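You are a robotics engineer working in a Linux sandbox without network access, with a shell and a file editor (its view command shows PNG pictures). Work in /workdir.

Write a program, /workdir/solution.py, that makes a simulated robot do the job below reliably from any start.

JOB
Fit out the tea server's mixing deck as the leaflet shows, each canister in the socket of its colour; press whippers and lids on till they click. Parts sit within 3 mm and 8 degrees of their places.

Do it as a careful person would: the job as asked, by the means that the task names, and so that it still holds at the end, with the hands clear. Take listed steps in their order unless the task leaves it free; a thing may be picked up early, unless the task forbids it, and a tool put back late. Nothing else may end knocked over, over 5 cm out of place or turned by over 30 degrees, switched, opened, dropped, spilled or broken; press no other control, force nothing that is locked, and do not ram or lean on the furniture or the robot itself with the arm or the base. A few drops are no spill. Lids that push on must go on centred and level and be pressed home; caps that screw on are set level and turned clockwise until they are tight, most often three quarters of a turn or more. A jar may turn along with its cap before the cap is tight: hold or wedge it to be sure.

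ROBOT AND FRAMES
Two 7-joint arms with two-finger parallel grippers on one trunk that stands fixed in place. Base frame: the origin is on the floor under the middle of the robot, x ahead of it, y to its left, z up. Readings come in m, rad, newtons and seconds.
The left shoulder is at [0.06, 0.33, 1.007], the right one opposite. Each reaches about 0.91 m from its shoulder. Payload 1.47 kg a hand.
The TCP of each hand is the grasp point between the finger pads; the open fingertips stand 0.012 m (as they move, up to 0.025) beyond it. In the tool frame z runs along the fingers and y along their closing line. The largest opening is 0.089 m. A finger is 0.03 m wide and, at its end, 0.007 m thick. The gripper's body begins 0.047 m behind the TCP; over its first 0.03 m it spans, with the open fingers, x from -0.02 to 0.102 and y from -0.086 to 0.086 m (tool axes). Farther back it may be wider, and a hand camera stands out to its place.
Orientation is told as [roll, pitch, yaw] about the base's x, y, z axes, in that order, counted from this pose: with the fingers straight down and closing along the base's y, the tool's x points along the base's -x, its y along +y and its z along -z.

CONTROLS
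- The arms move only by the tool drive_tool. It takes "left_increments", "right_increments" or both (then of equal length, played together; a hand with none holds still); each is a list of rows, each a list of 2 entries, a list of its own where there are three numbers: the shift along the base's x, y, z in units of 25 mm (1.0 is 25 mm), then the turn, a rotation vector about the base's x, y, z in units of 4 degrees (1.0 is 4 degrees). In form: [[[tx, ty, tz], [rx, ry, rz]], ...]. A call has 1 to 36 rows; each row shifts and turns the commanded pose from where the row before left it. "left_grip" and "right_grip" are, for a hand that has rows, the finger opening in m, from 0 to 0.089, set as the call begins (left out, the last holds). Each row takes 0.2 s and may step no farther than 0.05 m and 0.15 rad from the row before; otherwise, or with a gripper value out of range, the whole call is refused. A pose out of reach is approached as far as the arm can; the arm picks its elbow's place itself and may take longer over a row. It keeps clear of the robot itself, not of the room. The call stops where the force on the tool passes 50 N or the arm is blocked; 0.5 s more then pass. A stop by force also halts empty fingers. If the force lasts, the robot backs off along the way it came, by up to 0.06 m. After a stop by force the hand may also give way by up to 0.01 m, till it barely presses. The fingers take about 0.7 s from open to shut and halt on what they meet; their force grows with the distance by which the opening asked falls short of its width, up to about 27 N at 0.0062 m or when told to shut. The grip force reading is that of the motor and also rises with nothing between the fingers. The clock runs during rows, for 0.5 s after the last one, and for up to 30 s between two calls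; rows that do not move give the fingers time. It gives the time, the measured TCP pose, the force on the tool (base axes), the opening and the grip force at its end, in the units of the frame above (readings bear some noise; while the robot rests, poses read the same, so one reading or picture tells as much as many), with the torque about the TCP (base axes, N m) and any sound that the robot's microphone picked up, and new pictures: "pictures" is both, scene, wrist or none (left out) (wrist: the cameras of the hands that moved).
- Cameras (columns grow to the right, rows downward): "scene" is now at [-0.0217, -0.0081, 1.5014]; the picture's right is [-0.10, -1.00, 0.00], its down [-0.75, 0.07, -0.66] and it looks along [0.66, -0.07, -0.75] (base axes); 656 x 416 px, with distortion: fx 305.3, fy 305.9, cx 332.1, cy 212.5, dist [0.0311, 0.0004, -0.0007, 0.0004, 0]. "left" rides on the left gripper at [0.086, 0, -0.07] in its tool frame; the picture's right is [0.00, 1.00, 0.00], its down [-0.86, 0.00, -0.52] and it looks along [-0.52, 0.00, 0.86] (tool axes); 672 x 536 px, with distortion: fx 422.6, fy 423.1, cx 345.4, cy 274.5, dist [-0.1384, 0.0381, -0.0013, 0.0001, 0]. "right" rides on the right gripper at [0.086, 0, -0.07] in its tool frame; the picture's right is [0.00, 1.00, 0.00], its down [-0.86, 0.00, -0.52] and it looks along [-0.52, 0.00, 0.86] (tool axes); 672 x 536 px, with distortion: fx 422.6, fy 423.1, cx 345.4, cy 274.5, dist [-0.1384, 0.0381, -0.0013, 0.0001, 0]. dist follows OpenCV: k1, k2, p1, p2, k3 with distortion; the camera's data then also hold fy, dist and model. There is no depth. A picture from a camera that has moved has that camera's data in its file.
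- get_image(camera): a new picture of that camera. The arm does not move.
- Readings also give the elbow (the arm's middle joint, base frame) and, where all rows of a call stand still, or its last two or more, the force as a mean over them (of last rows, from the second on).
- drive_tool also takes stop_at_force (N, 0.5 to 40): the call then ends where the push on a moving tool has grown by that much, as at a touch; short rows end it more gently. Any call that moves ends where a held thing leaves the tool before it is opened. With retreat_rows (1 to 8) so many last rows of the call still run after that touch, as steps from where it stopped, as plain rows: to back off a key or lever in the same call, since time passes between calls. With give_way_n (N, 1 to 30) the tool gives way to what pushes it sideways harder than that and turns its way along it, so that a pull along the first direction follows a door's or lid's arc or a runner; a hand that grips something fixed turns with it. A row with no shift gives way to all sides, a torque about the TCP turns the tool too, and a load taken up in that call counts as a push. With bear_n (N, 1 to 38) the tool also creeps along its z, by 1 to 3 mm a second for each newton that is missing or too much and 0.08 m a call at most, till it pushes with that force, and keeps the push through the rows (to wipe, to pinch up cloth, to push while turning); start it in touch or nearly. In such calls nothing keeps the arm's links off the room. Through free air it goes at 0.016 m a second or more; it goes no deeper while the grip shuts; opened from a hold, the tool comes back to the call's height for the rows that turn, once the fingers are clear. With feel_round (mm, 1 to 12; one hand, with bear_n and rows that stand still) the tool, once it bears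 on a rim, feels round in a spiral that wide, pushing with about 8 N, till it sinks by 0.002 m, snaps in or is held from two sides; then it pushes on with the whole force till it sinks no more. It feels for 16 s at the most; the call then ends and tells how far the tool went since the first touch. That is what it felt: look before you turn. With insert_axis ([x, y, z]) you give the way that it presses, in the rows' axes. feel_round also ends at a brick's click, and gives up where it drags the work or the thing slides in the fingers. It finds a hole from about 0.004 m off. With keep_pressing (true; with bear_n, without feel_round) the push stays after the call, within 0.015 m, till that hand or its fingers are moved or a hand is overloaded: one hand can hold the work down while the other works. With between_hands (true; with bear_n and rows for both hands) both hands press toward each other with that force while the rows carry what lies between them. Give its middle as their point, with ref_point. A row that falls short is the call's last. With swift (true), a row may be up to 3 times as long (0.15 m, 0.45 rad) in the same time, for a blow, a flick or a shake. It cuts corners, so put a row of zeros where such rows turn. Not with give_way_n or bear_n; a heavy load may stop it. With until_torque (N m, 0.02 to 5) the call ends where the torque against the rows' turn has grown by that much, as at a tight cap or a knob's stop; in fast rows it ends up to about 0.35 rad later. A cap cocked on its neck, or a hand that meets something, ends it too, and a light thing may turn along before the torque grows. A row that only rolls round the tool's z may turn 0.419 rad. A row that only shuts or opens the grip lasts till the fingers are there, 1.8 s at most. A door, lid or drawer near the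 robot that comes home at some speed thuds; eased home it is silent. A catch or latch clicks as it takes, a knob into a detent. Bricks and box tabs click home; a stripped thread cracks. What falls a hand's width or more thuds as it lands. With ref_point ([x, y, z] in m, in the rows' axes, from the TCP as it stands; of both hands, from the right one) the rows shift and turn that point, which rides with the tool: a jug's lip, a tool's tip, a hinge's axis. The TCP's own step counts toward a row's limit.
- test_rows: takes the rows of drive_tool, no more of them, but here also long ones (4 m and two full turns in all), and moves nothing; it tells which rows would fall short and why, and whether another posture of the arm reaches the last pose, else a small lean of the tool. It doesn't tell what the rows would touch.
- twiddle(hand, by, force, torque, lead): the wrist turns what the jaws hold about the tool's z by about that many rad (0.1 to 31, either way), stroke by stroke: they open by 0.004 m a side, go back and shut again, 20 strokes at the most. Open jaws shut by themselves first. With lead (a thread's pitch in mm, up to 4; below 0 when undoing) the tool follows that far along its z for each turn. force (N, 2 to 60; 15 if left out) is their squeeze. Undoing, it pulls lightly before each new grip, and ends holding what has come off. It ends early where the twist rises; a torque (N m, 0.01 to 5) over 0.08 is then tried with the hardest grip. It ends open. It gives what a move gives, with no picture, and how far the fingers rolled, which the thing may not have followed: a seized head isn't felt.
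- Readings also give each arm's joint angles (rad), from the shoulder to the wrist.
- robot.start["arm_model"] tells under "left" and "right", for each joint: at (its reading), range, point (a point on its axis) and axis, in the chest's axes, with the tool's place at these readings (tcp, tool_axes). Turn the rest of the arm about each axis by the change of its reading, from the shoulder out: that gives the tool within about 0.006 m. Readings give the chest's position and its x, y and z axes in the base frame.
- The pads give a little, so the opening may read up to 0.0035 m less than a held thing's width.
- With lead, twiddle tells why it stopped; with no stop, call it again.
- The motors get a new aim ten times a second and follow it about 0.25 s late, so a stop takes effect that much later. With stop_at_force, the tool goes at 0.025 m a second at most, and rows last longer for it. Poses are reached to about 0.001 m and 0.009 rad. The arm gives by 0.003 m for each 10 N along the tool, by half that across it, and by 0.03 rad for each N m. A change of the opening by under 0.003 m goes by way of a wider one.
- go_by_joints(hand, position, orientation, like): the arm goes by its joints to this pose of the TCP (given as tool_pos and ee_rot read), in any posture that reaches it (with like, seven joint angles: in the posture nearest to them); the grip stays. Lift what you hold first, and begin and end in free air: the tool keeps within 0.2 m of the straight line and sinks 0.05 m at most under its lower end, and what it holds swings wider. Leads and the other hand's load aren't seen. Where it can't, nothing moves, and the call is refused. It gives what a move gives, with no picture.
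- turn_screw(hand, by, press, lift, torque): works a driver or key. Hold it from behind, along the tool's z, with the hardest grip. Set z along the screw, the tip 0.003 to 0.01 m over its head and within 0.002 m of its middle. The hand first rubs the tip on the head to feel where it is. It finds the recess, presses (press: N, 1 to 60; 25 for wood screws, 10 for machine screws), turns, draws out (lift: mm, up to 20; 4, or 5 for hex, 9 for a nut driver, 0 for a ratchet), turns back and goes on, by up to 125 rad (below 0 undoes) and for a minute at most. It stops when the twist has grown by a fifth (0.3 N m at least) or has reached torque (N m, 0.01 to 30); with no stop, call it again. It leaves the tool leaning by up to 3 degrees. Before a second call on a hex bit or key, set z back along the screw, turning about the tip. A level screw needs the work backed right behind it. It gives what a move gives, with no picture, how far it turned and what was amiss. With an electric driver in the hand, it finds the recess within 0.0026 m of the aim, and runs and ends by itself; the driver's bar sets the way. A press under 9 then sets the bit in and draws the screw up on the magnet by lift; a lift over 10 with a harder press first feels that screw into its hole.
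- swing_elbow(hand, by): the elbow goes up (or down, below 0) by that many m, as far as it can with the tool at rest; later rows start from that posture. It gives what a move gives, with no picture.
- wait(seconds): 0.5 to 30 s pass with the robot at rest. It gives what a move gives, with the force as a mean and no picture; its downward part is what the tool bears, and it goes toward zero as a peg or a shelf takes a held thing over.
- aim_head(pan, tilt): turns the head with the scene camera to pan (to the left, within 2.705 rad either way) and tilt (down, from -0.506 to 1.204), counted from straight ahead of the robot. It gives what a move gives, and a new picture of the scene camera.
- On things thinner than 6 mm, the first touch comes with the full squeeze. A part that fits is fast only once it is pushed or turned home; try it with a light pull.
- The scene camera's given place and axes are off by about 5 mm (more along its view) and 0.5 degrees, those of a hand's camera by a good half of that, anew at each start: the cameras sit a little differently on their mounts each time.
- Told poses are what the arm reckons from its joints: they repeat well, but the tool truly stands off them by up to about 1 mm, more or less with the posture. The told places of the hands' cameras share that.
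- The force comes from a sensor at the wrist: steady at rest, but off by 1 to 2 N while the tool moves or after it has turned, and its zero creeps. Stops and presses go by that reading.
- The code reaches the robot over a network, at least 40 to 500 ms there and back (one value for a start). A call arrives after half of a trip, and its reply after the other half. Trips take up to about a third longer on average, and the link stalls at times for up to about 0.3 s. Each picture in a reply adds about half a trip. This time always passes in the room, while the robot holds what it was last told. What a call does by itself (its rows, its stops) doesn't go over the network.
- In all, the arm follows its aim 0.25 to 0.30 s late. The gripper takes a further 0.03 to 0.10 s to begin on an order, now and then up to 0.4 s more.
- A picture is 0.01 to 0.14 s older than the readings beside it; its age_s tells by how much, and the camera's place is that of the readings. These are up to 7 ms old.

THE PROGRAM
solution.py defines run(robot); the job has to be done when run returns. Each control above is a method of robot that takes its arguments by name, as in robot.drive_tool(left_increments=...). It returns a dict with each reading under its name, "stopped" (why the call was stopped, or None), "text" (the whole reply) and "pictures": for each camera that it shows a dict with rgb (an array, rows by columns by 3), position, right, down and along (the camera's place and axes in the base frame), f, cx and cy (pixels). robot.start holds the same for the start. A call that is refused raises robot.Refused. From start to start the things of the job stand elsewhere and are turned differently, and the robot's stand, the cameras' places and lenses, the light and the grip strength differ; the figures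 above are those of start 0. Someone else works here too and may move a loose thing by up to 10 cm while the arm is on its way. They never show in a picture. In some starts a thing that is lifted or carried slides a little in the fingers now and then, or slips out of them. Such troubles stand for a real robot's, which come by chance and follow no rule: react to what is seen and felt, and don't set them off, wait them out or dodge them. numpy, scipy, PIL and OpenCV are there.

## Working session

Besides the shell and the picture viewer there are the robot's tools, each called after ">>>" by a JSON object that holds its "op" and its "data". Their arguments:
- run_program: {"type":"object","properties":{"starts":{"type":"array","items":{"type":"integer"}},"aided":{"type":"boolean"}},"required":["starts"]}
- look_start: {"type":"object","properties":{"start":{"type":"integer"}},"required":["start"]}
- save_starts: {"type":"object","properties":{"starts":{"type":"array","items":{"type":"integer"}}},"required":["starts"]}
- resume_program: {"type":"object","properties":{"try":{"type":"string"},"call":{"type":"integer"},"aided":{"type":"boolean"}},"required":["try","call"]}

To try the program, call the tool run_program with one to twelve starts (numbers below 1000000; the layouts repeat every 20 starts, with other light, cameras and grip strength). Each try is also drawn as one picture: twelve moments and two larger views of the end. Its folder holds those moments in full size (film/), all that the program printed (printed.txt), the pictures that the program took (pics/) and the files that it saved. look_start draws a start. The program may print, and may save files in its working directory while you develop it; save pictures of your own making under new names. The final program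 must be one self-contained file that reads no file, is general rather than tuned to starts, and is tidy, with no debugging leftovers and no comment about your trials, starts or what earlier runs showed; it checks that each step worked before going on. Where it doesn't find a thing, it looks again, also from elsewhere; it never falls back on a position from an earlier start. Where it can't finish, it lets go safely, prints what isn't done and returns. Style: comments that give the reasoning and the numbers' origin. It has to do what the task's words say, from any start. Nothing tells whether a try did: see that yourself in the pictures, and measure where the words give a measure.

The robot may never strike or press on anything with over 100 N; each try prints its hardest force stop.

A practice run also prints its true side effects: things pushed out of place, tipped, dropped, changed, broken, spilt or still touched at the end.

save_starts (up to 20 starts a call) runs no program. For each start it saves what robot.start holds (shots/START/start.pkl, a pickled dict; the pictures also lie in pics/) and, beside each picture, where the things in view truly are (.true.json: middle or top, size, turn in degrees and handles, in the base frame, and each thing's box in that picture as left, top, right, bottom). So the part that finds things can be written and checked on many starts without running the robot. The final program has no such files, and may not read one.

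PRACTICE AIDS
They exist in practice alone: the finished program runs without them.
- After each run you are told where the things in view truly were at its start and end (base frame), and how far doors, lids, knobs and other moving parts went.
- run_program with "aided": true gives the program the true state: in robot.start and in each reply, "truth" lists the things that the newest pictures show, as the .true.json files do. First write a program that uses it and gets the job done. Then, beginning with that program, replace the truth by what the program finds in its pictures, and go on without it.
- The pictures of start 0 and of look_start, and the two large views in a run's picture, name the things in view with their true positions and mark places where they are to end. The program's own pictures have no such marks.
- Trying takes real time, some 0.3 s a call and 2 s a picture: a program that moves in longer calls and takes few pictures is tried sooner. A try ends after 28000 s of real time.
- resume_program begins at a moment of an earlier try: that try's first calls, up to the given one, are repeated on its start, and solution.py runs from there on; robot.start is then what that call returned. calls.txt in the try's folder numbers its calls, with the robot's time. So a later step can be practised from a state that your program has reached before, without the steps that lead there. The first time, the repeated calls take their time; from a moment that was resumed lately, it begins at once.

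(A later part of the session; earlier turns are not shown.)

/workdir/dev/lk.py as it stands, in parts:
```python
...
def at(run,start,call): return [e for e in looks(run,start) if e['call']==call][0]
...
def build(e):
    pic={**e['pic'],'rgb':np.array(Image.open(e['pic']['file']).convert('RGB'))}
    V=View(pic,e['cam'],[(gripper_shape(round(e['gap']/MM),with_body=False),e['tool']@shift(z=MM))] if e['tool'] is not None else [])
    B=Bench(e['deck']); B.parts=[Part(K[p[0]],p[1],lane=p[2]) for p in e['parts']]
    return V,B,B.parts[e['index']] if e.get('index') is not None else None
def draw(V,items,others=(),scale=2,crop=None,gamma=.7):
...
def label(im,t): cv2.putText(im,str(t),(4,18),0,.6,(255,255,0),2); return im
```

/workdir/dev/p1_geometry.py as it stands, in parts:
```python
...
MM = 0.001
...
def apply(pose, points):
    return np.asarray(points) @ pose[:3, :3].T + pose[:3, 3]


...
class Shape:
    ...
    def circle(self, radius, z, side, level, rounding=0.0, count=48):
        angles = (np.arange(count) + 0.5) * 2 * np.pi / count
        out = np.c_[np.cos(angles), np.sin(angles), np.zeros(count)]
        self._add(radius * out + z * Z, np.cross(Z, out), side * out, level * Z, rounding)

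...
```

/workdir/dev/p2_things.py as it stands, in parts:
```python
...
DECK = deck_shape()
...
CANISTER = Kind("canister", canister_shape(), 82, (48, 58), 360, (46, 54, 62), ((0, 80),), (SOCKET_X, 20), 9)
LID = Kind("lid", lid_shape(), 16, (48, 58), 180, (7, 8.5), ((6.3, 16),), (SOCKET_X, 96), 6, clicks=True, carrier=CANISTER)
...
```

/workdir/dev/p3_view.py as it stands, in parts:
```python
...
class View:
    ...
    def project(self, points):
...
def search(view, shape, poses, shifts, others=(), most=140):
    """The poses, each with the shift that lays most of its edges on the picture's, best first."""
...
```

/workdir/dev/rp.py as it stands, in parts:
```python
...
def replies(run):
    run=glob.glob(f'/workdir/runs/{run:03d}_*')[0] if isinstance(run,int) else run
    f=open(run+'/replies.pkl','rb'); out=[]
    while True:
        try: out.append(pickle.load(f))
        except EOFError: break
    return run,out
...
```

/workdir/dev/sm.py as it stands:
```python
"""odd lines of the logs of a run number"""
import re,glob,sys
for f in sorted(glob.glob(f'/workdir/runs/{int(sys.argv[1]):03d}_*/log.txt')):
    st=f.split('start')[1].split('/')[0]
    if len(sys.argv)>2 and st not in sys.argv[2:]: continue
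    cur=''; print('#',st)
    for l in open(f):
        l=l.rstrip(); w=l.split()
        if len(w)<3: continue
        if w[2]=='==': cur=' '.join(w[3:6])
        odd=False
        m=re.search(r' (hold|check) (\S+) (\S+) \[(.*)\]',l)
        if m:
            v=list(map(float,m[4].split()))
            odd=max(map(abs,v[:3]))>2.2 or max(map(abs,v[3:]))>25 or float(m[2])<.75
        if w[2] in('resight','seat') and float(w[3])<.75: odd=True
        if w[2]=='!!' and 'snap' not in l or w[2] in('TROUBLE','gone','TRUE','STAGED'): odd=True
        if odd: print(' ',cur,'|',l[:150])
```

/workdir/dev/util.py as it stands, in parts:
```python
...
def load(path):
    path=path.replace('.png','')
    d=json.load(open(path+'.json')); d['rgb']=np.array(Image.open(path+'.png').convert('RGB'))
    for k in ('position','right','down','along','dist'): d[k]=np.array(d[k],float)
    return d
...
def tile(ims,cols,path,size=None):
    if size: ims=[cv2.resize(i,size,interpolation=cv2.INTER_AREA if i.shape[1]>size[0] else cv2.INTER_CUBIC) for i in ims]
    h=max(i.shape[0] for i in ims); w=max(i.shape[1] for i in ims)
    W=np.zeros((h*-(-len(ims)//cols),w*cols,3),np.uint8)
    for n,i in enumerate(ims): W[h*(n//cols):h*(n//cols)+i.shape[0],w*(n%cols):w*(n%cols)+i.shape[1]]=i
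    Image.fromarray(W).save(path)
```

```bash
cd /workdir/dev; python3 sm.py 14 27 | cut -c1-170; tail -22 ../runs/014_start27/log.txt | cut -c1-200; echo; grep -n -A28 "STAGED whipper" ../runs/014_start29/log.txt | cut -c1-200
```

```text
# 27
  bowl 1 right |  52  102 hold 0.62 0.67 [1.0 0.2 14.5 -0.4 173.0 -0.0]
  bowl 1 right |  52  102 TROUBLE the bowl has slid in the fingers
  bowl 1 right |  69  132 TRUE [0.643, 0.03, 0.787] y0 t0 z[0.77, 0.804] [0.552, -0.265, 0.767] y-11 t0 z[0.75, 0.784] [0.568, -0.385, 0.767] y0 t0 z[0.75, 0.784]
  bowl 2 right |  88  194 STAGED bowl 11 14 False
  bowl 2 right |  92  201 TROUBLE the bowl slipped out of the right hand
  bowl 2 right | 103  223 TRUE [0.643, 0.03, 0.787] y0 t0 z[0.77, 0.804] [0.643, -0.048, 0.787] y0 t0 z[0.77, 0.804] [0.618, -0.193, 0.779] y-5 t23 z[0.745, 0.812]
  rescue bowl right | 127  299 TRUE [0.643, 0.03, 0.787] y0 t0 z[0.77, 0.804] [0.643, -0.048, 0.787] y0 t0 z[0.77, 0.804] [0.554, -0.264, 0.767] y35 t0 z[0.75, 0.784]
  whipper 1 right | 162  387 TROUBLE the whipper has slid too far in the fingers
  whipper 1 right | 177  414 TRUE [0.652, 0.029, 0.795] y0 t0 z[0.776, 0.815] [0.757, -0.228, 0.769] y0 t0 z[0.75, 0.789] [0.732, -0.385, 0.769] y0 t0 z[0.75, 0.789]
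  funnel 2 right | 234  514 STAGED funnel 11 15 False
  funnel 2 right | 238  521 TROUBLE the funnel slipped out of the right hand
  funnel 2 right | 251  542 TRUE [0.652, 0.03, 0.808] y0 t0 z[0.798, 0.818] [0.653, -0.048, 0.808] y0 t0 z[0.798, 0.818] [0.655, -0.211, 0.76] y0 t0 z[0.75, 0.77]
  canister 2 right | 274  593 hold 0.89 0.81 [-6.5 -1.1 16.1 1.9 -36.6 -2.3]
  canister 2 right | 274  593 TROUBLE the canister has slid in the fingers
  canister 2 right | 289  620 TRUE [0.588, 0.201, 0.791] y0 t0 z[0.75, 0.832] [0.588, 0.283, 0.791] y0 t0 z[0.75, 0.832] [0.722, -0.299, 0.791] y0 t0 z[0.75, 0.832]
  canister 2 right | 298  666 TROUBLE the canister has slid in the fingers
271  587 resight 0.99 0.69 [0.3 0.4 0.4 5.5]
272  589 grip 48.00 [-0.8 -0.9 2.0]
274  593 held 0.34 [0.5 -0.1 1.0 0.5 0.5 -2.1] 0.89 [-6.5 -1.1 16.1 1.9 -36.6 -2.3]
274  593 hold 0.89 0.81 [-6.5 -1.1 16.1 1.9 -36.6 -2.3]
274  593 TROUBLE the canister has slid in the fingers
274  593 aside <746.4 -299.4 750.6 y0.3 l2.3> <750 -301 839 h-0 t10>
281  606 find canister 0.90 [750.1 -296.8 798.6] 0.95 0.96 0.99 <748.9 -297.4 749.6 y0.0 l0.2>
281  606 nose 1.00 1.00
289  620 examine [748.9 -297.4 749.4] 4
289  620 TRUE [0.588, 0.201, 0.791] y0 t0 z[0.75, 0.832] [0.588, 0.283, 0.791] y0 t0 z[0.75, 0.832] [0.722, -0.299, 0.791] y0 t0 z[0.75, 0.832]
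289  620 fallen canister 0.97 0.87 274.09 <747.2 -297.3 749.3 y0.5 l0.5> [722.4 -297.5 789.7]
291  654 inspect deck 0.97 0.68 [0.1 -0.4 0.7 -0.1 3.0 -1.2]
291  654 inspect funnel 1 0.91 0.90 0 [-0.8 -1.0 0.0]
291  654 inspect funnel 0 0.95 0.88 0 [-0.4 -0.4 0.2]
291  654 inspect funnel 2 0.94 0.88 0 [0.0 0.5 0.2]
291  654 == canister 2 right 0.92 70.00 <746 -297 821 h0 t20> <730 -125 841 h-0 t20>
293  657 resight 0.97 0.90 [0.4 -0.2 0.0 -6.9]
295  661 resight 0.99 0.68 [-0.3 0.1 0.4 -2.1]
296  663 grip 48.00 [-0.2 -1.2 0.4]
298  666 held 0.66 [-0.4 0.3 -0.6 1.8 1.7 -3.8] 0.99 [-0.2 -1.9 -0.8 -1.9 1.5 -5.8]
298  666 hold 0.99 0.65 [-0.2 -1.9 -0.8 -1.9 1.5 -5.8]
298  666 TROUBLE the canister has slid in the fingers

109:146  380 STAGED whipper 8 15 False
110-150  387 TROUBLE the whipper slipped out of the right hand
111-161  404 examine [681.4 -46.1 893.2] 4
112-161  404 TRUE [0.734, -0.086, 0.781] y1 t105 z[0.761, 0.802] [0.73, -0.263, 0.769] y1 t0 z[0.75, 0.789] [0.732, -0.345, 0.769] y1 t0 z[0.75, 0.789]
113-161  404 fallen whipper 0.84 0.98 75.37 <715.7 -86.8 783.8 y165.2 l104.9> [734.2 -86.6 778.9]
114-161  404 == rescue whipper right 63.43 23.00 <737 -88 802 h-0 t6> <751 -190 790 h0 t20> <735.0 -189.6 766.2 y0.0 l90.0>
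115-163  430 resight 0.81 0.84 [-1.7 0.0 0.1 16.5]
116-165  434 resight 0.75 0.69 [-2.6 -3.3 0.3 -1.0]
117-166  436 grip 13.00 [0.0 0.1 0.1]
118-166  436 aside <735.0 -189.6 766.2 y0.0 l90.0> <754 -190 790 h0 t20>
119-173  448 find whipper 0.70 [748.9 -188.4 773.7] 0.60 1.00 0.62 <767.4 -188.3 750.1 y-0.0 l0.1>
120-173  448 find whipper 0.11 [775.2 -188.3 773.7] 0.61 1.00 0.62 <767.4 -188.3 750.1 y-0.0 l0.1>
121-181  463 examine [748.9 -188.4 773.7] 4
122-181  463 TRUE [0.76, -0.189, 0.761] y3 t105 z[0.739, 0.784] [0.73, -0.263, 0.769] y1 t0 z[0.75, 0.789] [0.732, -0.345, 0.769] y1 t0 z[0.75, 0.789]
123-181  463 fallen whipper 0.85 0.97 74.30 <741.6 -190.4 764.3 y-165.3 l105.6> [760.0 -188.8 759.2]
124-181  463 == rescue whipper right 64.93 31.00 <762 -188 781 h6 t15> <750 -190 788 h0 t30> <735.0 -189.6 766.2 y0.0 l90.0>
125-183  484 resight 0.85 0.95 [0.4 0.4 1.9 -7.2]
126-185  488 resight 0.86 0.92 [0.2 -0.1 -0.0 -5.6]
127-186  489 grip 13.00 [0.1 -0.2 0.0]
128-186  489 aside <735.0 -189.6 766.2 y0.0 l90.0> <750 -190 786 h0 t30>
129-193  500 find whipper 0.68 [745.4 -192.9 773.7] 0.63 1.00 0.61 <757.4 -191.2 750.3 y0.0 l0.1>
130-193  500 find whipper 0.11 [771.5 -189.9 773.7] 0.63 1.00 0.58 <764.0 -190.5 750.2 y-0.0 l0.1>
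131-201  515 examine [745.4 -192.9 773.7] 4
132-201  515 TRUE [0.757, -0.191, 0.761] y0 t105 z[0.736, 0.786] [0.73, -0.263, 0.769] y1 t0 z[0.75, 0.789] [0.732, -0.345, 0.769] y1 t0 z[0.75, 0.789]
133-201  515 fallen whipper 0.86 0.97 76.16 <738.3 -192.7 763.8 y177.5 l105.5> [756.7 -190.9 758.7]
134-201  515 == rescue whipper right 63.13 31.00 <760 -192 782 h5 t5> <751 -190 790 h0 t20> <735.0 -189.6 766.2 y0.0 l90.0>
135-203  532 resight 0.95 0.94 [0.0 0.3 0.4 -6.4]
136-205  542 resight 0.94 0.92 [0.9 -0.6 2.0 3.6]
137-206  543 grip 13.00 [0.1 0.1 -0.2]
```

```bash
cd /workdir/dev; for s in 26 28 33; do echo "# $s"; grep -B16 "lid does not go in" ../runs/014_start$s/log.txt | cut -c1-170; done
```

```text
# 26
240  483 inspect canister 0 0.98 0.60 0.16 [0.1 0.3 0.0]
240  483 inspect funnel 2 0.97 0.72 0 [-1.5 0.5 -0.4]
240  483 inspect canister 2 0.96 0.62 0.32 [0.9 -0.6 -0.6]
240  483 == lid 2 left 4.90 70.00 <724 196 783 h-1 t35> <725 -131 879 h-1 t35>
243  489 resight 1.00 1.00 [0.1 -0.3 -0.2 0.8]
245  493 resight 1.00 0.82 [-0.3 0.1 -0.7 -0.1]
246  495 grip 47.90 [0.1 -0.1 -0.1]
248  501 hold 0.95 0.67 [-0.4 0.9 -0.3 -1.3 0.1 5.5]
248  501 seat 0.78 0.06 [-2.1 -0.0 -0.1 2.9]
250  505 push 6 [-0.1 -0.9 5.6] [0.3 0.0 0.7] []
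253  508 hold 0.92 0.67 [-0.4 0.0 0.2 -0.6 -0.3 -0.3]
253  508 seat 0.86 0.06 [-0.0 -0.1 0.0 0.2]
255  512 push 6 [0.1 0.2 5.4] [-0.2 0.1 0.7] []
258  514 hold 0.95 0.66 [-0.1 0.2 0.2 -0.4 -0.4 0.4]
258  514 seat 0.86 0.06 [-1.2 -0.2 -0.3 -1.2]
260  518 push 6 [0.6 -0.4 5.3] [-0.3 0.2 0.7] []
261  520 TROUBLE the lid does not go in
# 28
292  719 !! snap 
292  719 push 6 [-0.3 -0.4 -1.3] [1.5 -0.3 2.7] ['snap']
296  723 check 0.99 1.00 [1.3 -0.3 0.1 0.9 3.2 -4.3]
296  723 == lid 1 left 2.08 70.00 <735 289 783 h-1 t25> <737 -43 879 h-0 t25>
298  728 resight 1.00 0.85 [-0.2 -0.1 -0.5 1.2]
300  731 resight 0.99 0.85 [0.1 0.3 -0.8 -0.7]
301  734 grip 48.00 [0.1 0.0 0.2]
303  741 hold 0.90 0.72 [2.3 1.0 1.2 1.1 1.1 -2.2]
303  741 seat 0.80 0.33 [0.5 0.2 0.1 -1.8]
305  746 push 6 [0.2 0.4 8.7] [0.1 -0.5 -0.1] []
308  748 hold 0.88 0.71 [2.4 0.9 -0.9 0.7 -1.0 1.3]
308  748 seat 0.87 0.28 [-0.5 -0.4 -0.0 -8.6]
310  753 push 6 [-0.4 -1.2 11.9] [0.1 -0.3 1.0] []
313  756 hold 0.89 0.72 [-0.5 -0.5 -0.3 0.9 0.1 -2.1]
313  756 seat 0.93 0.33 [0.2 -0.0 -0.2 7.6]
315  760 push 6 [0.3 -1.0 11.3] [0.2 -0.3 0.2] []
316  761 TROUBLE the lid does not go in
# 33
271  671 == lid 2 left 4.31 70.00 <726 214 783 h-1 t35> <728 -114 879 h-0 t35>
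274  678 resight 1.00 0.85 [0.3 -0.2 -0.1 0.1]
276  682 resight 1.00 0.85 [-0.1 0.1 -0.5 0.0]
277  685 grip 48.10 [-0.1 -0.2 0.0]
279  690 hold 0.89 0.82 [-0.5 0.1 0.4 0.9 -0.6 -3.3]
279  690 seat 0.72 0.11 [1.6 0.2 0.0 -2.9]
281  695 push 6 [0.6 -0.1 5.3] [-0.3 0.3 1.4] []
284  698 hold 0.89 0.76 [0.2 -0.3 0.5 0.4 -1.0 1.1]
284  698 seat 0.89 0.11 [1.9 -0.3 -0.4 -2.4]
286  703 push 6 [-0.2 0.0 5.3] [-0.1 0.1 0.8] []
289  706 hold 0.92 0.77 [-2.3 -0.3 0.8 0.4 0.5 -0.1]
289  706 seat 0.79 0.11 [0.2 -0.7 0.2 -6.4]
291  711 push 6 [0.7 -0.3 2.8] [-0.5 0.1 1.0] []
292  714 push 12 [0.5 -0.0 2.4] [-0.5 1.1 6.6] []
293  715 push 19 [0.2 -0.2 2.3] [-0.6 0.6 8.0] []
294  717 push 27 [1.0 -0.5 2.2] [-1.2 1.2 10.7] []
295  719 TROUBLE the lid does not go in
```

```bash
cd /workdir/dev; grep -h "STAGED lid" ../runs/014_start{26,28,33}/log.txt; grep -A14 "lid does not go in" ../runs/014_start28/log.txt | cut -c1-200; cat > /tmp/v.py <<'E'
from lk import *
def show(run,st,call,crop=None):
    e=at(run,st,call); V,B,p=build(e)
    items=[(p.kind.shape,p.pose)] if p else []
    items+=[(q.kind.shape,q.pose) for q in B.parts if q is not p and q.lane is not None and q.kind in(CANISTER,LID)]
    return label(draw(V,items,[(DECK,B.deck)],scale=1,crop=crop),f'{st}:{call}')
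if __name__=='__main__':
    a=[tuple(map(int,x.split(':'))) for x in sys.argv[1:]]
    tile([show(*x) for x in a],2,'/tmp/a.png')
E
cp /tmp/v.py v.py; python3 v.py 14:26:253 14:28:303 14:28:313 14:33:284
```

```text
315  660 STAGED lid 10 11 False
359  915 STAGED lid 19 20 False
316  761 TROUBLE the lid does not go in
316  761 aside <599.4 210.3 749.9 y180.0 l0.1> <593 212 781 h-0 t25>
323  775 find lid 0.71 [595.5 213.9 759.5] 1.00 1.00 1.00 <594.4 213.1 751.8 y0.4 l0.0>
331  794 unfolded [0.262, -0.239, -0.236, 2.101, -0.056, 1.274, 0.049]
333  797 examine [594.4 213.1 749.9] 4
333  797 TRUE [0.735, 0.125, 0.758] y-1 t0 z[0.75, 0.766] [0.74, -0.121, 0.854] y0 t0 z[0.846, 0.862] [0.594, 0.213, 0.758] y0 t0 z[0.75, 0.766]
333  797 fallen lid 0.96 0.81 165.44 <594.3 213.1 749.2 y0.2 l0.7> [594.4 213.0 757.2]
336  834 inspect deck 0.93 0.40 [-0.0 0.2 -1.0 1.6 3.0 0.4]
336  834 inspect funnel 2 0.98 0.74 0 [-1.1 0.2 -0.4]
336  834 inspect funnel 0 0.96 0.73 0 [-0.5 -0.5 -0.3]
336  834 inspect canister 1 0.97 0.67 -0.08 [-0.3 0.2 0.4]
336  834 inspect funnel 1 0.95 0.77 0 [-1.0 0.1 -0.5]
336  834 inspect canister 0 1.00 0.56 -0.23 [0.5 0.0 0.1]
336  834 == lid 1 right 1.57 70.00 <592 213 783 h0 t20> <738 -43 879 h-0 t20>
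338  839 resight 1.00 0.85 [0.5 0.1 -0.4 2.0]
```

View /tmp/a.png

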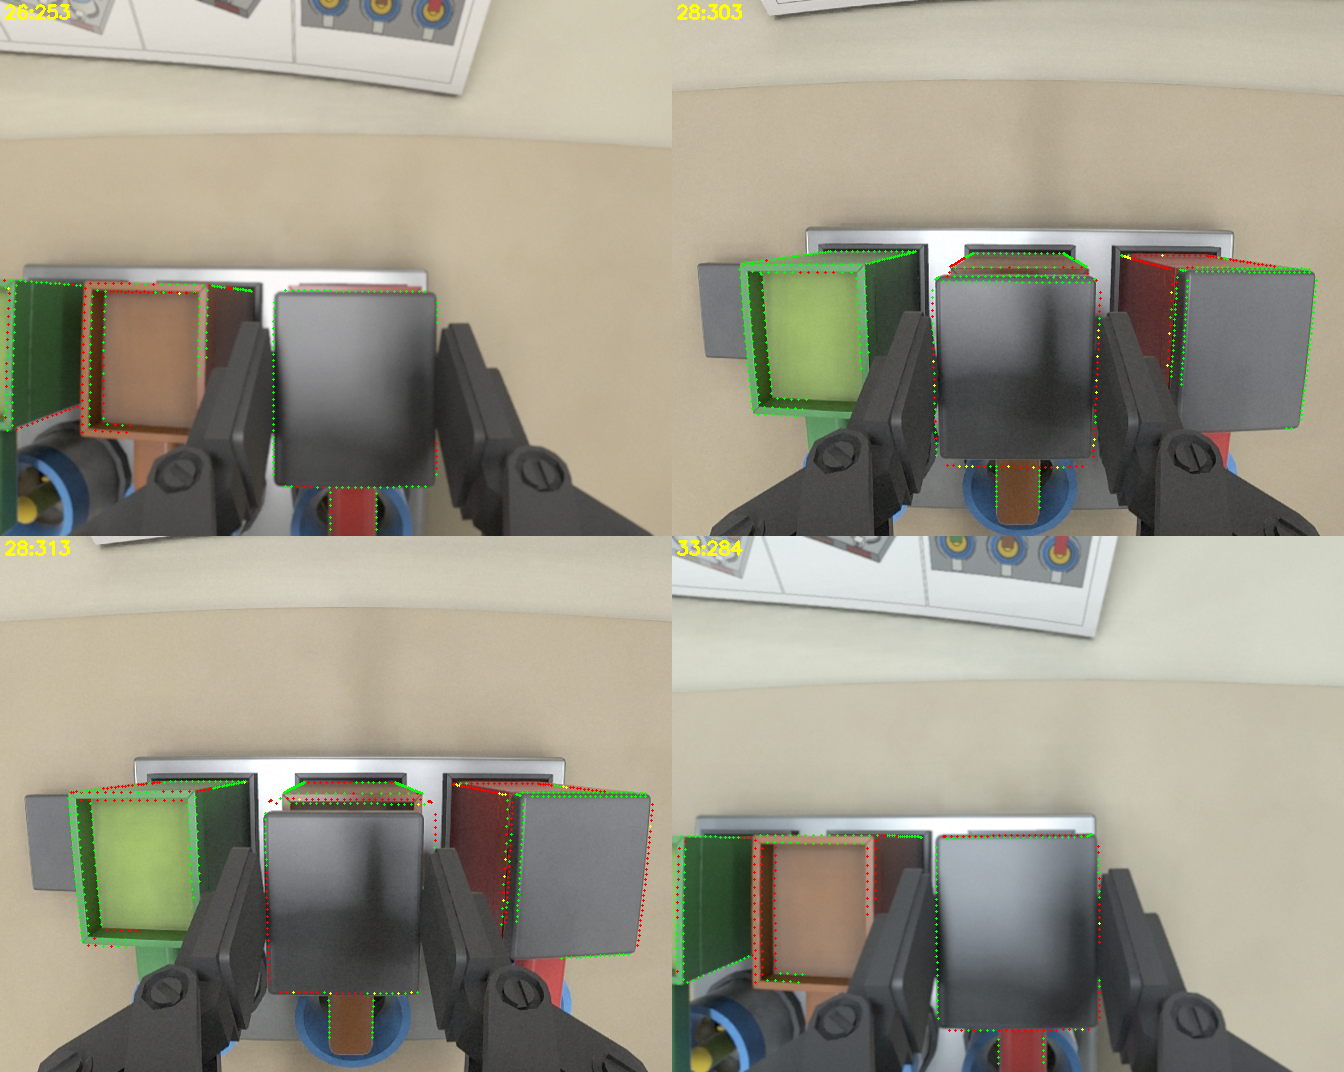

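```bash
cd /workdir/dev; cat > st.py <<'E'
"""statistics by kind over runs"""
import re,glob,sys,numpy as np,collections
D=collections.defaultdict(lambda:collections.defaultdict(list))
for run in sys.argv[1:]:
  for f in sorted(glob.glob(f'/workdir/runs/{int(run):03d}_*/log.txt')):
    cur=None
    for l in open(f):
        w=l.split()
        if len(w)<4: continue
        if w[2]=='==': cur=w[3]; tries=0
        v=re.search(r'\[(.*?)\]',l); v=np.array(v[1].split(),float) if v and w[2] in('seat','hold','check','push') else None
        if w[2] in('seat','hold','check'):
            D[cur][w[2]+' share'].append(float(w[3])); D[cur][w[2]+' shown'].append(float(w[4])); D[cur][w[2]+' xy'].append(np.hypot(*v[:2]))
        if w[2]=='push' and w[3]=='6': tries+=1
        if w[2]=='check': D[cur]['tries'].append(tries)
        if w[2]=='push' and "'snap'" in l: D[cur]['click force'].append(float(w[3]))
for k,d in D.items():
    print(k)
    for n,v in d.items(): print(f'   {n:12s} n={len(v):3d}',np.percentile(v,[0,5,25,50,75,95,100]).round(2))
E
python3 st.py 13 14; grep -B3 "place for the lid" ../runs/014_start30/log.txt | cut -c1-150 | head -12;  grep -B3 "place for the lid" ../runs/014_start32/log.txt | cut -c1-150 | head -8
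```

```text
bowl
   hold share   n= 45 [0.62 0.85 0.87 0.88 0.9  0.92 0.92]
   hold shown   n= 45 [0.67 0.68 0.69 0.69 0.69 0.7  0.7 ]
   hold xy      n= 45 [0.22 0.36 0.57 0.73 1.02 1.43 1.55]
   seat share   n= 42 [0.95 0.95 0.97 0.98 0.99 0.99 1.  ]
   seat shown   n= 42 [0.36 0.39 0.41 0.44 0.57 0.59 0.6 ]
   seat xy      n= 42 [0.   0.01 0.16 0.38 0.49 0.7  0.8 ]
   check share  n= 42 [0.91 0.94 0.96 0.98 0.99 1.   1.  ]
   check shown  n= 42 [0.61 0.61 0.62 0.62 0.63 0.66 0.69]
   check xy     n= 42 [0.14 0.22 0.46 0.7  0.95 1.3  1.32]
   tries        n= 42 [1. 1. 1. 1. 1. 1. 1.]
whipper
   hold share   n= 43 [0.73 0.75 0.78 0.81 0.84 0.89 0.91]
   hold shown   n= 43 [0.53 0.55 0.58 0.6  0.62 0.64 0.65]
   hold xy      n= 43 [0.1  0.21 0.5  0.78 1.17 1.98 2.26]
   seat share   n= 43 [0.95 0.96 0.97 0.98 0.99 0.99 1.  ]
   seat shown   n= 43 [0.45 0.46 0.49 0.53 0.59 0.66 0.68]
   seat xy      n= 43 [0.   0.1  0.22 0.32 0.45 0.71 1.86]
   click force  n= 51 [ 6.  6.  6.  6. 12. 23. 27.]
   check share  n= 39 [0.77 0.79 0.84 0.92 0.95 0.97 0.99]
   check shown  n= 39 [0.74 0.74 0.76 0.8  0.84 0.92 0.93]
   check xy     n= 39 [0.1  0.1  0.21 0.36 0.45 0.76 1.66]
   tries        n= 39 [1. 1. 1. 1. 1. 1. 1.]
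funnel
   hold share   n= 39 [0.9  0.9  0.91 0.93 0.94 0.96 0.98]
   hold shown   n= 39 [0.83 0.86 0.86 0.87 0.88 0.88 0.89]
   hold xy      n= 39 [0.14 0.28 0.54 0.67 0.91 1.52 1.75]
   seat share   n= 39 [0.88 0.9  0.93 0.95 0.96 0.98 0.98]
   seat shown   n= 39 [0.45 0.49 0.5  0.51 0.51 0.51 0.53]
   seat xy      n= 39 [0.1  0.19 0.36 0.64 0.86 1.45 1.63]
   check share  n= 39 [0.91 0.94 0.96 0.98 0.98 0.99 1.  ]
   check shown  n= 39 [0.84 0.85 0.85 0.86 0.86 0.87 0.9 ]
   check xy     n= 39 [0.1  0.28 0.42 0.72 0.96 1.15 1.46]
   tries        n= 39 [1. 1. 1. 1. 1. 1. 1.]
canister
   hold share   n= 37 [0.89 0.95 0.97 0.98 0.99 1.   1.  ]
   hold shown   n= 37 [0.58 0.64 0.65 0.7  0.76 0.77 0.81]
   hold xy      n= 37 [0.1  0.2  0.51 0.78 1.06 1.75 6.59]
   seat share   n= 35 [0.79 0.83 0.89 0.93 0.95 0.97 0.99]
   seat shown   n= 35 [0.17 0.17 0.19 0.28 0.38 0.42 0.44]
   seat xy      n= 35 [0.   0.07 0.22 0.36 0.44 0.65 0.78]
   check share  n= 35 [0.92 0.94 0.97 0.97 0.99 1.   1.  ]
   check shown  n= 35 [0.78 0.83 0.83 0.84 0.85 0.9  0.91]
   check xy     n= 35 [0.1  0.13 0.29 0.5  0.64 0.83 0.99]
   tries        n= 35 [1. 1. 1. 1. 1. 1. 1.]
lid
   hold share   n= 78 [0.83 0.87 0.92 0.95 0.98 1.   1.  ]
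   hold shown   n= 78 [0.66 0.69 0.72 0.73 0.78 0.85 0.86]
   hold xy      n= 78 [0.1  0.14 0.51 0.79 1.3  2.22 3.55]
   seat share   n= 76 [0.   0.47 0.76 0.92 0.97 1.   1.  ]
   seat shown   n= 76 [0.   0.06 0.11 0.31 0.33 0.38 0.41]
   seat xy      n= 76 [0.   0.1  0.44 0.97 2.09 5.72 9.11]
   click force  n= 36 [ 6.   6.   6.   6.   6.   7.5 12. ]
   check share  n= 36 [0.84 0.9  0.94 0.97 0.99 1.   1.  ]
   check shown  n= 36 [0.83 0.83 0.83 0.85 0.85 0.89 1.  ]
   check xy     n= 36 [0.1  0.13 0.22 0.42 0.71 1.21 1.33]
   tries        n= 36 [1.   1.   1.   1.   1.   1.25 2.  ]
282  624 seat 0.90 0.09 [-4.9 -0.3 -0.2 -2.9]
284  626 hold 0.94 0.81 [-0.3 0.2 0.3 -0.0 -0.1 0.1]
284  626 seat 0.65 0.08 [0.9 0.3 0.0 -0.9]
284  626 TROUBLE the place for the lid is not to be seen
--
307  705 grip 48.00 [0.1 0.2 0.1]
309  712 hold 0.98 0.73 [0.3 -0.6 0.2 1.2 -0.4 -2.2]
309  712 seat 0.51 0.31 [-3.8 1.4 0.1 -0.3]
309  712 TROUBLE the place for the lid is not to be seen
--
331  787 grip 48.00 [0.3 -0.1 0.1]
333  792 hold 0.95 0.85 [-0.4 -1.5 0.4 0.7 -3.2 -1.8]
399  919 grip 48.00 [0.1 0.0 0.4]
401  925 hold 0.98 0.72 [-0.1 1.9 0.8 0.1 -0.9 -1.4]
401  925 seat 0.58 0.32 [-1.2 -0.6 0.0 -10.0]
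401  925 TROUBLE the place for the lid is not to be seen
--
423  998 grip 48.00 [0.0 0.0 0.2]
425 1003 hold 0.99 0.73 [0.0 1.0 0.2 0.2 -3.6 -2.8]
425 1003 seat 0.56 0.34 [-4.2 -1.1 -0.0 -2.5]
```

```bash
cd /workdir/dev; sed -n '138,150p' ../runs/014_start29/log.txt | cut -c1-200; grep -B8 -A3 "out of reach" ../runs/014_start33/log.txt | cut -c1-200; cat > rq.py <<'E'
import pickle,sys,numpy as np
def reps(d):
    f=open(d+'/replies.pkl','rb'); out=[]
    while True:
        try: out.append(pickle.load(f))
        except EOFError: return out
if __name__=='__main__':
  run,st,*cs=map(int,sys.argv[1:]); R=reps(f'/workdir/runs/{run:03d}_start{st}')
  for c in cs:
    n,kw,r=R[c]; s='left' if 'left_increments' in kw or kw.get('hand')=='left' or kw.get('camera')=='left' else 'right'
    rows=np.array(kw.get(s+'_increments',[[[0]*3]*2]))
    print(c,n,s,len(rows),'sum',(rows[:,0].sum(0)*25).round(),(rows[:,1].sum(0)*4).round(),'->',r[s+'_tool_pos'],np.round(np.degrees(r[s+'_ee_rot'])),r[s+'_joint angles'],r[s+'_wrist_force'],(r['stopped'] or '')[:60], [l for l in r['text'].splitlines() if 'short' in l or 'reach' in l][:1])
E
python3 rq.py 14 29 166 167 186 187 203 204 205 206 207 208 209
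```

```text
206  543 aside <735.0 -189.6 766.2 y0.0 l90.0> <752 -190 788 h-0 t20>
213  557 find whipper 0.69 [747.5 -175.1 773.7] 0.47 1.00 0.71 <753.7 -169.5 750.2 y-0.0 l0.0>
221  572 examine [747.5 -175.1 773.7] 4
221  572 TRUE [0.758, -0.177, 0.761] y-1 t105 z[0.735, 0.788] [0.73, -0.263, 0.769] y1 t0 z[0.75, 0.789] [0.732, -0.345, 0.769] y1 t0 z[0.75, 0.789]
221  572 fallen whipper 0.87 0.97 79.98 <740.5 -171.3 763.9 y-173.6 l105.8> [758.0 -177.0 758.7]
221  572 == rescue whipper right 64.34 19.00 <759 -184 781 h-22 t15> <751 -190 789 h0 t20> <735.0 -189.6 766.0 y-90.0 l90.0>
223  591 resight 0.85 0.94 [1.8 -0.5 0.2 1.5]
225  599 resight 0.96 0.61 [-1.4 -0.2 1.7 -11.1]
226  601 grip 13.00 [0.2 0.4 0.5]
226  601 aside <735.0 -189.6 766.0 y-90.0 l90.0> <754 -189 788 h1 t20>
233  615 find whipper 0.72 [743.9 -194.7 773.7] 0.59 1.00 0.62 <764.2 -194.0 750.1 y0.0 l0.2>
233  615 find whipper 0.14 [770.2 -194.5 773.7] 0.56 1.00 0.62 <764.1 -194.0 750.2 y0.0 l0.2>
241  630 examine [743.9 -194.7 773.7] 4
313  788 inspect funnel 0 0.94 0.73 0 [-0.4 -0.2 -0.0]
313  788 inspect canister 1 0.96 0.66 0.11 [0.0 0.5 0.5]
313  788 inspect canister 0 0.99 0.56 0.07 [0.5 0.2 0.0]
313  788 inspect canister 2 0.98 0.56 0.22 [-1.9 -0.3 -0.6]
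313  788 == lid 2 right 2.17 70.00 <591 219 783 h0 t25> <734 -114 879 h-1 t25>
315  793 resight 1.00 0.85 [-0.3 0.3 -0.5 0.3]
317  796 resight 1.00 0.85 [-0.4 -0.0 -1.0 -1.0]
318  800 grip 48.10 [-0.4 -0.5 1.5]
319  802 TROUBLE the right hand did not get there (out of reach)
319  802 aside <593.6 218.0 750.0 y-165.2 l0.1> <592 218 783 h15 t25>
327  818 find lid 0.70 [595.6 217.2 759.6] 0.88 1.00 0.98 <595.0 219.5 749.0 y16.6 l0.0>
333  834 unfolded [0.257, -0.239, -0.229, 2.103, -0.059, 1.271, 0.052]
166 drive_tool right 1 sum [0 0 0] [0 0 0] -> [0.7359, -0.0883, 0.8025] [  -4.    5. -180.] [0.279, 1.002, 0.096, 1.028, -0.049, 1.011, 0.344] [0.0, 0.1, 0.1]  []
167 drive_tool right 10 sum [  19. -102.    8.] [ -4. -15.  -1.] -> [0.7545, -0.189, 0.8095] [   0.   20. -180.] [0.215, 0.778, -0.002, 1.494, -0.143, 0.532, 0.323] [0.1, 0.1, -0.6]  []
186 drive_tool right 1 sum [0 0 0] [0 0 0] -> [0.7617, -0.1872, 0.7817] [   3.   14. -174.] [-0.061, 0.956, 0.412, 1.286, -0.581, 0.764, 0.44] [0.1, -0.2, 0.0]  []
187 drive_tool right 5 sum [-12.  -2.  24.] [  3. -15.  -5.] -> [0.749, -0.1898, 0.8054] [   0.   30. -180.] [-0.042, 0.757, 0.269, 1.642, -0.808, 0.325, 0.817] [-0.1, 0.0, 0.1]  []Traceback (most recent call last):
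  File "/workdir/dev/rq.py", line 12, in <module>
    print(c,n,s,len(rows),'sum',(rows[:,0].sum(0)*25).round(),(rows[:,1].sum(0)*4).round(),'->',r[s+'_tool_pos'],np.round(np.degrees(r[s+'_ee_rot'])),r[s+'_joint angles'],r[s+'_wrist_force'],(r['stopped'] or '')[:60], [l for l in r['text'].splitlines() if 'short' in l or 'reach' in l][:1])
                                                                                                ~^^^^^^^^^^^^^^^
KeyError: 'right_tool_pos'
```

```bash
cd /workdir/dev; sed -i "s/    n,kw,r=R\[c\]; s=/    n,kw,r=R[c]\n    if n=='get_image': continue\n    s=/" rq.py; grep -n -m3 -B6 "TROUBLE the right hand" ../runs/014_start29/log.txt | cut -c1-160;  python3 rq.py 14 29 $(seq 242 262); python3 rq.py 14 33 314 316 318 319 320 321
```

```text
157-246  654 aside <735.0 -189.6 766.2 y0.0 l90.0> <750 -189 790 h3 t20>
158-253  666 find whipper 0.70 [743.1 -192.3 773.7] 0.67 1.00 0.58 <761.7 -191.1 750.3 y0.0 l0.2>
159-261  680 examine [743.1 -192.3 773.7] 4
160-261  680 TRUE [0.755, -0.191, 0.761] y19 t104 z[0.735, 0.787] [0.73, -0.263, 0.769] y1 t0 z[0.75, 0.789] [0.732, -0.345, 0.769] y1 t0 z[0.75, 0.789]
161-261  680 fallen whipper 0.74 0.98 48.81 <733.8 -190.2 763.3 y148.1 l100.7> [752.6 -190.8 759.7]
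162-261  680 == rescue whipper right 62.37 23.00 <757 -193 779 h-3 t6> <755 -190 786 h0 t10> <735.0 -189.6 766.2 y0.0 l90.0>
163:262  695 TROUBLE the right hand did not get there (out of reach)
164-265  698 == rescue whipper right 62.37 23.00 <757 -193 779 h-3 t6> <755 -190 786 h0 t10> <735.0 -189.6 766.2 y0.0 l90.0>
165:266  703 TROUBLE the right hand did not get there (out of reach)
166-269  706 == rescue whipper right 62.37 23.00 <757 -193 779 h-3 t6> <755 -190 786 h0 t10> <735.0 -189.6 766.2 y0.0 l90.0>
167:270  711 TROUBLE the right hand did not get there (out of reach)
242 drive_tool right 12 sum [ 17. -18. -78.] [ 4. -7. 71.] -> [0.7575, -0.2025, 0.8284] [ -7.   9. 180.] [-0.316, 1.014, 0.782, 1.215, -0.654, 0.979, 0.449] [-0.3, 0.0, 0.5]  []
244 drive_tool right 11 sum [ -0.   6. -44.] [ 0.  0. -0.] -> [0.7577, -0.1966, 0.7829] [ -7.   9. 180.] [-0.298, 1.098, 0.77, 1.201, -0.707, 0.929, 0.473] [-0.2, 0.2, 0.1]  []
246 drive_tool right 1 sum [0 0 0] [0 0 0] -> [0.7579, -0.1966, 0.7838] [ -8.   9. 180.] [-0.298, 1.096, 0.77, 1.201, -0.707, 0.929, 0.473] [0.2, 0.3, 0.6]  []
247 drive_tool right 5 sum [-7.  8. 27.] [ -8. -11.   1.] -> [0.7505, -0.188, 0.8099] [   0.   20. -177.] [-0.283, 0.909, 0.677, 1.454, -0.88, 0.716, 0.665] [0.0, 0.2, -0.4]  []
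248 drive_tool right 15 sum [ -0.  -0. -30.] [-0. -0. -0.] -> [0.7507, -0.1892, 0.7869] [   1.   19. -177.] [-0.26, 0.942, 0.641, 1.45, -0.904, 0.682, 0.686] [0.5, 0.2, 0.4] stopped in row 14 (right hand): the force on the tool change []
249 drive_tool right 1 sum [0 0 0] [0 0 0] -> [0.7507, -0.1883, 0.7867] [   1.   19. -177.] [-0.258, 0.942, 0.639, 1.449, -0.904, 0.684, 0.688] [0.0, -0.1, 0.0]  []
250 drive_tool right 2 sum [ 0.  0. 30.] [0. 0. 0.] -> [0.7496, -0.1888, 0.8167] [   1.   19. -177.] [-0.276, 0.89, 0.668, 1.459, -0.862, 0.724, 0.658] [0.1, -0.3, -0.6]  []
251 drive_tool right 4 sum [ 0.  0. 74.] [0. 0. 0.] -> [0.7497, -0.1888, 0.8904] [   1.   19. -177.] [-0.298, 0.785, 0.728, 1.426, -0.761, 0.846, 0.581] [-0.2, -0.3, -0.1]  []
252 drive_tool right 4 sum [-94.  -1.  90.] [ 1. -7. -3.] -> [0.6561, -0.1893, 0.9804] [ -0.  27. 180.] [-0.606, 0.3, 0.934, 1.923, -0.606, 0.648, 0.668] [0.2, 0.2, 0.3]  []
254 drive_tool right 3 sum [-33.  -2. -75.] [ -0. -18.   0.] -> [0.6231, -0.1922, 0.9056] [  0.  45. 180.] [-0.353, 0.234, 0.548, 2.176, -1.712, 0.22, 1.761] [-0.4, -0.2, 0.6]  []
256 drive_tool right 16 sum [116. -10.  -0.] [-22.  31.  70.] -> [0.7398, -0.2014, 0.9051] [  -0.    5. -110.] [-0.269, 1.045, 0.96, 0.941, -0.728, 1.405, -0.764] [0.2, 0.5, 0.4]  []
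258 drive_tool right 11 sum [-7. 10.  0.] [ -0.  -0. -70.] -> [0.7336, -0.192, 0.9054] [ -0.   5. 180.] [-0.216, 0.904, 0.77, 1.101, -0.635, 1.267, 0.487] [0.3, 0.0, -0.2]  []
260 drive_tool right 11 sum [ 7. 10. -0.] [ -0.   0. -70.] -> [0.7398, -0.1815, 0.9057] [ -0.   5. 110.] [0.021, 0.984, 0.529, 0.815, -0.529, 1.431, 1.641] [0.1, -0.1, 0.6]  []
262 drive_tool right 13 sum [ 17. -16.  48.] [ 8.  1. 68.] -> [0.7533, -0.1959, 0.95] [ -5.   0. 168.] [0.04, 1.126, 0.604, 0.414, -0.463, 1.621, 0.485] [0.2, 0.1, -0.2]  ['right hand out of reach, approached as far as the arm can: row 12 (row 12: the arm is stretched; short by 0.004 m and 0.052 rad)']
314 drive_tool right 8 sum [  23.  253. -151.] [0. 5. 0.] -> [0.5915, 0.2181, 0.8151] [   0.   25. -180.] [0.763, 1.073, 0.234, 0.951, -0.677, 0.934, 1.203] [-0.5, -0.4, 1.1]  []
316 drive_tool right 8 sum [ -1.   0. -31.] [ 0. -0. -0.] -> [0.5907, 0.2188, 0.7846] [   0.   25. -180.] [0.771, 1.122, 0.218, 0.946, -0.688, 0.89, 1.225] [0.0, 0.2, 0.1]  []
318 drive_tool right 1 sum [0 0 0] [0 0 0] -> [0.591, 0.219, 0.7834] [   0.   25. -180.] [0.771, 1.124, 0.216, 0.946, -0.688, 0.888, 1.225] [-0.4, -0.5, 1.5]  []
319 drive_tool right 21 sum [ 144. -333.  114.] [-0.  0. -1.] -> [0.5903, 0.2193, 0.8209] [   0.   25. -180.] [0.77, 1.065, 0.227, 0.948, -0.665, 0.941, 1.197] [0.0, 0.3, 0.3]  ['right hand out of reach, approached as far as the arm can: row 2 (row 2: the arm would meet the other arm; short by 0.007 m and 0.0 rad)']
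320 drive_tool right 3 sum [  1.  -2. -17.] [ 0.  0. 15.] -> [0.5914, 0.217, 0.8032] [  -0.   25. -165.] [0.679, 1.019, 0.286, 1.119, -0.702, 0.744, 0.984] [-0.1, 0.4, 0.1]  []
321 drive_tool right 14 sum [  0.   0. -30.] [-0.  0.  0.] -> [0.5922, 0.2179, 0.7837] [  -0.   25. -165.] [0.688, 1.058, 0.271, 1.101, -0.709, 0.721, 0.995] [0.2, -0.2, 0.4] stopped in row 12 (right hand): the force on the tool change []
```

```bash
cd /workdir/dev; grep -v -e " find " -e " nose " -e " inspect " -e unfolded -e " examine " ../runs/014_start32/log.txt | sed -n '/STAGED whipper/,/== canister/p' | cut -c1-185 | grep -v -e resight -e " grip " -e " check " -e " seat " | head -70;  grep -B8 -A6 "a part is not" ../runs/014_start32/log.txt | cut -c1-170; grep -B5 "too far" ../runs/014_start27/log.txt | cut -c1-170
```

```text
 90  187 STAGED whipper 2 15 False
 94  193 TROUBLE the whipper slipped out of the right hand
105  213 TRUE [0.653, 0.027, 0.795] y10 t0 z[0.776, 0.815] [0.731, -0.307, 0.769] y0 t0 z[0.75, 0.789] [0.732, -0.387, 0.769] y0 t0 z[0.75, 0.789]
105  213 fallen whipper 0.98 0.94 138.05 <731.7 -307.7 749.6 y102.9 l0.1> [731.7 -307.7 768.7]
107  230 == whipper 1 right 0.87 35.00 <730 -307 796 h-10 t10> <650 -51 821 h-0 t10>
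114  245 hold 0.88 0.61 [-0.6 0.6 -0.4 0.5 0.3 0.3]
116  250 !! snap stopped in row 10 (right hand): the force on the tool changed by as much as was asked; the commanded pose now lies on the row's line, as far along as the tool g
116  250 push 6 [-0.2 0.3 4.4] [1.2 0.8 -1.6] ['snap']
117  253 push 12 [-0.2 0.3 4.4] [-0.5 0.4 0.4] ['snap']
118  257 push 19 [-0.0 0.3 4.4] [-8.3 -3.5 16.3] ['snap']
119  258 push 27 [0.1 0.4 4.3] [-9.5 -4.2 19.2] ['snap']
120  262 !! pop 
122  263 hold 0.78 0.64 [2.2 0.5 1.1 0.4 -1.6 0.3]
124  269 !! snap stopped in row 10 (right hand): the force on the tool changed by as much as was asked; the commanded pose now lies on the row's line, as far along as the tool g
124  269 push 6 [1.8 -0.5 3.5] [4.4 1.0 -1.0] ['snap']
125  272 push 12 [1.8 -0.4 3.5] [1.8 -2.9 9.8] ['snap']
126  273 push 19 [2.0 -0.4 3.5] [1.6 -3.6 13.3] ['snap']
127  275 push 27 [2.0 -0.3 3.5] [0.1 -4.2 16.2] ['snap']
128  278 !! pop 
130  280 hold 0.76 0.64 [0.1 -0.1 -0.0 0.3 0.1 0.2]
132  286 !! snap stopped in row 10 (right hand): the force on the tool changed by as much as was asked; the commanded pose now lies on the row's line, as far along as the tool g
132  286 push 6 [0.4 -0.1 3.6] [1.7 -0.9 -0.2] ['snap']
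133  288 push 12 [1.2 -0.2 3.6] [0.5 -3.4 8.6] ['snap']
134  290 push 19 [1.9 -0.0 3.5] [-1.8 -4.9 11.9] ['snap']
135  291 push 27 [1.8 -0.0 3.5] [-2.3 -6.0 15.9] ['snap']
136  295 !! pop 
136  295 TROUBLE the whipper does not go in
136  295 aside <756.9 -267.7 749.8 y112.4 l0.0> <753 -267 796 h-0 t10>
151  322 TRUE [0.653, 0.028, 0.795] y10 t0 z[0.776, 0.815] [0.755, -0.266, 0.769] y11 t0 z[0.75, 0.789] [0.732, -0.387, 0.769] y0 t0 z[0.75, 0.789]
151  322 fallen whipper 0.98 0.94 141.39 <754.9 -267.0 749.2 y0.0 l0.3> [755.0 -267.0 768.4]
153  338 == whipper 1 right 0.94 35.00 <753 -267 796 h0 t10> <651 -52 821 h22 t10>
160  351 hold 0.84 0.53 [-0.3 0.1 -0.5 -1.1 -0.1 -0.8]
162  358 !! snap stopped in row 11 (right hand): the force on the tool changed by as much as was asked; the commanded pose now lies on the row's line, as far along as the tool g
162  358 push 6 [-0.1 1.0 1.2] [-0.1 0.0 0.6] ['snap']
165  360 == whipper 2 right 0.84 35.00 <730 -388 796 h-0 t10> <650 -129 821 h-0 t10>
172  374 hold 0.89 0.59 [-0.3 -0.4 -0.5 -1.4 0.3 -1.0]
174  380 push 6 [0.2 0.4 12.5] [-0.1 1.2 -0.1] []
175  384 !! snap 
175  384 push 12 [-0.1 1.2 1.0] [-4.7 0.7 10.7] ['snap']
179  388 == funnel 0 right 0.79 62.00 <660 -223 781 h-0 t10> <652 27 829 h-0 t10>
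186  401 hold 0.93 0.88 [-0.7 -0.3 0.0 1.5 -1.3 1.0]
188  406 push 6 [-0.4 -0.2 -0.4] [-1.2 -0.4 4.4] []
192  410 == funnel 1 right 0.80 76.00 <659 -305 781 h-0 t10> <652 -51 829 h-0 t10>
197  420 STAGED funnel 13 15 False
201  428 TROUBLE the funnel slipped out of the right hand
212  446 TRUE [0.654, 0.026, 0.808] y-1 t0 z[0.798, 0.818] [0.657, -0.098, 0.814] y-3 t13 z[0.797, 0.83] [0.661, -0.387, 0.76] y0 t0 z[0.75, 0.77]
212  446 fallen funnel 0.99 0.88 172.16 <656.6 -100.8 803.1 y102.7 l12.4> [657.1 -98.7 812.7]
212  446 == rescue funnel left 4.67 60.00 <660 -94 831 h13 t18> <590 -231 779 h-15 t20> <587.1 -230.8 749.8 y75.0 l0.0>
216  475 TROUBLE the left hand did not get there (stopped in row 10 (left hand): the force on the tool changed by as much as was asked; the commanded pose now lies on the row's line, as
220  483 == rescue funnel right 3.69 60.00 <661 -94 832 h13 t18> <793 -339 779 h15 t20> <790.6 -339.8 749.8 y105.0 l0.0>
223  491 TROUBLE the right hand did not get there (stopped in row 10 (right hand): the force on the tool changed by as much as was asked; the commanded pose now lies on the row's line, 
226  496 == rescue funnel left 5.14 72.00 <648 -102 829 h36 t14> <577 -225 777 h-30 t15> <586.4 -230.3 751.7 y37.6 l5.0>
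232  512 aside <586.4 -230.3 751.7 y37.6 l5.0> <577 -225 777 h-30 t15>
248  545 TRUE [0.654, 0.026, 0.808] y-1 t0 z[0.798, 0.818] [0.588, -0.231, 0.76] y-63 t0 z[0.75, 0.77] [0.661, -0.387, 0.76] y0 t0 z[0.75, 0.77]
248  545 fallen funnel 0.98 0.88 173.19 <588.5 -231.1 749.0 y-154.3 l0.2> [588.5 -231.1 758.9]
250  565 == funnel 1 right 0.62 76.00 <587 -231 781 h3 t10> <652 -51 829 h-0 t10>
257  578 hold 0.94 0.88 [-0.6 -0.5 0.6 -2.6 -0.4 -1.8]
259  583 push 6 [0.6 1.4 -0.8] [-0.6 -0.6 3.0] []
263  588 == funnel 2 right 0.81 76.00 <658 -387 781 h-0 t10> <651 -129 829 h-0 t10>
270  602 hold 0.93 0.88 [-0.5 0.7 0.1 -3.5 -0.3 -2.5]
272  607 push 6 [0.8 0.6 -0.3] [0.0 -0.1 2.8] []
278  613 == canister 2 right 0.85 62.00 <615 118 821 h-0 t10> <731 -129 841 h-0 t10>
544 1365 fallen lid 0.99 0.80 177.27 <722.2 -303.6 748.9 y-0.4 l0.9> [722.4 -303.7 756.8]
546 1400 inspect deck 0.92 0.36 [0.4 -0.1 -0.1 -0.7 4.0 -0.6]
546 1400 inspect funnel 2 0.94 0.60 0 [-0.5 0.2 -0.1]
546 1400 inspect funnel 0 0.97 0.74 0 [0.1 -0.0 0.1]
546 1400 inspect canister 2 0.45 0.83 0.25 [1.7 -0.6 -0.3]
546 1400 inspect canister 0 0.99 0.55 -0.01 [0.6 0.3 0.3]
546 1400 inspect funnel 1 0.93 0.77 0 [-0.2 0.0 -0.2]
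546 1400 inspect canister 1 0.98 0.65 0.12 [0.7 0.0 0.5]
546 1400 TROUBLE a part is not in its place
553 1410 unfolded [0.222, -0.234, -0.202, 2.101, -0.044, 1.272, 0.038]
559 1421 examine [565.3 -50.8 964.5] 4
559 1421 TRUE [0.707, 0.027, 0.811] y0 t0 z[0.77, 0.852] [0.707, -0.051, 0.811] y0 t0 z[0.77, 0.852] [0.707, -0.129, 0.811] y0 t0 z[0.77, 0.852]
559 1421 fallen canister 0.25 0.28 -0.00 <637.5 -152.3 739.8 y5.0 l87.3> [608.8 -114.5 739.7]
561 1455 find canister 0.32 [754.8 -168.0 799.0] 0.54 0.75 0.97 <732.4 -139.0 750.2 y2.2 l0.1>
561 1455 nose 0.73 0.62
157  378 resight 0.94 0.94 [-0.2 -0.0 0.7 -0.0]
159  381 resight 0.96 0.94 [-0.2 -0.5 0.2 0.0]
160  383 grip 12.70 [-0.1 0.0 0.0]
162  387 hold 0.77 0.63 [0.1 -1.6 -0.2 -0.6 0.5 -0.4]
162  387 seat 0.99 0.65 [0.2 0.3 0.3 1.4]
162  387 TROUBLE the whipper has slid too far in the fingers
```

```bash
cd /workdir/dev; cat > /tmp/m.py <<'E'
from lk import *
ims=[]
for st,call in((26,253),(33,284)):
    V,B,p=build(at(14,st,call)); im=V.rgb.copy()
    for x in (170,200,230,260):
        pts=apply(B.deck,np.array([[x,y,-10 if x>170 else 0] for y in range(-300,300,10)])*MM)
        for q in V.project(pts): cv2.circle(im,tuple(q.round().astype(int)),1,(255,0,0),-1)
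    ims.append(im)
tile(ims,2,'/tmp/a.png')
E
PYTHONPATH=. python3 /tmp/m.py
```

```text
Traceback (most recent call last):
  File "/tmp/m.py", line 1, in <module>
    from lk import *
  File "/workdir/dev/lk.py", line 2, in <module>
    from solution import *
  File "/workdir/solution.py", line 5, in <module>
    import cv2
ModuleNotFoundError: No module named 'cv2'
```

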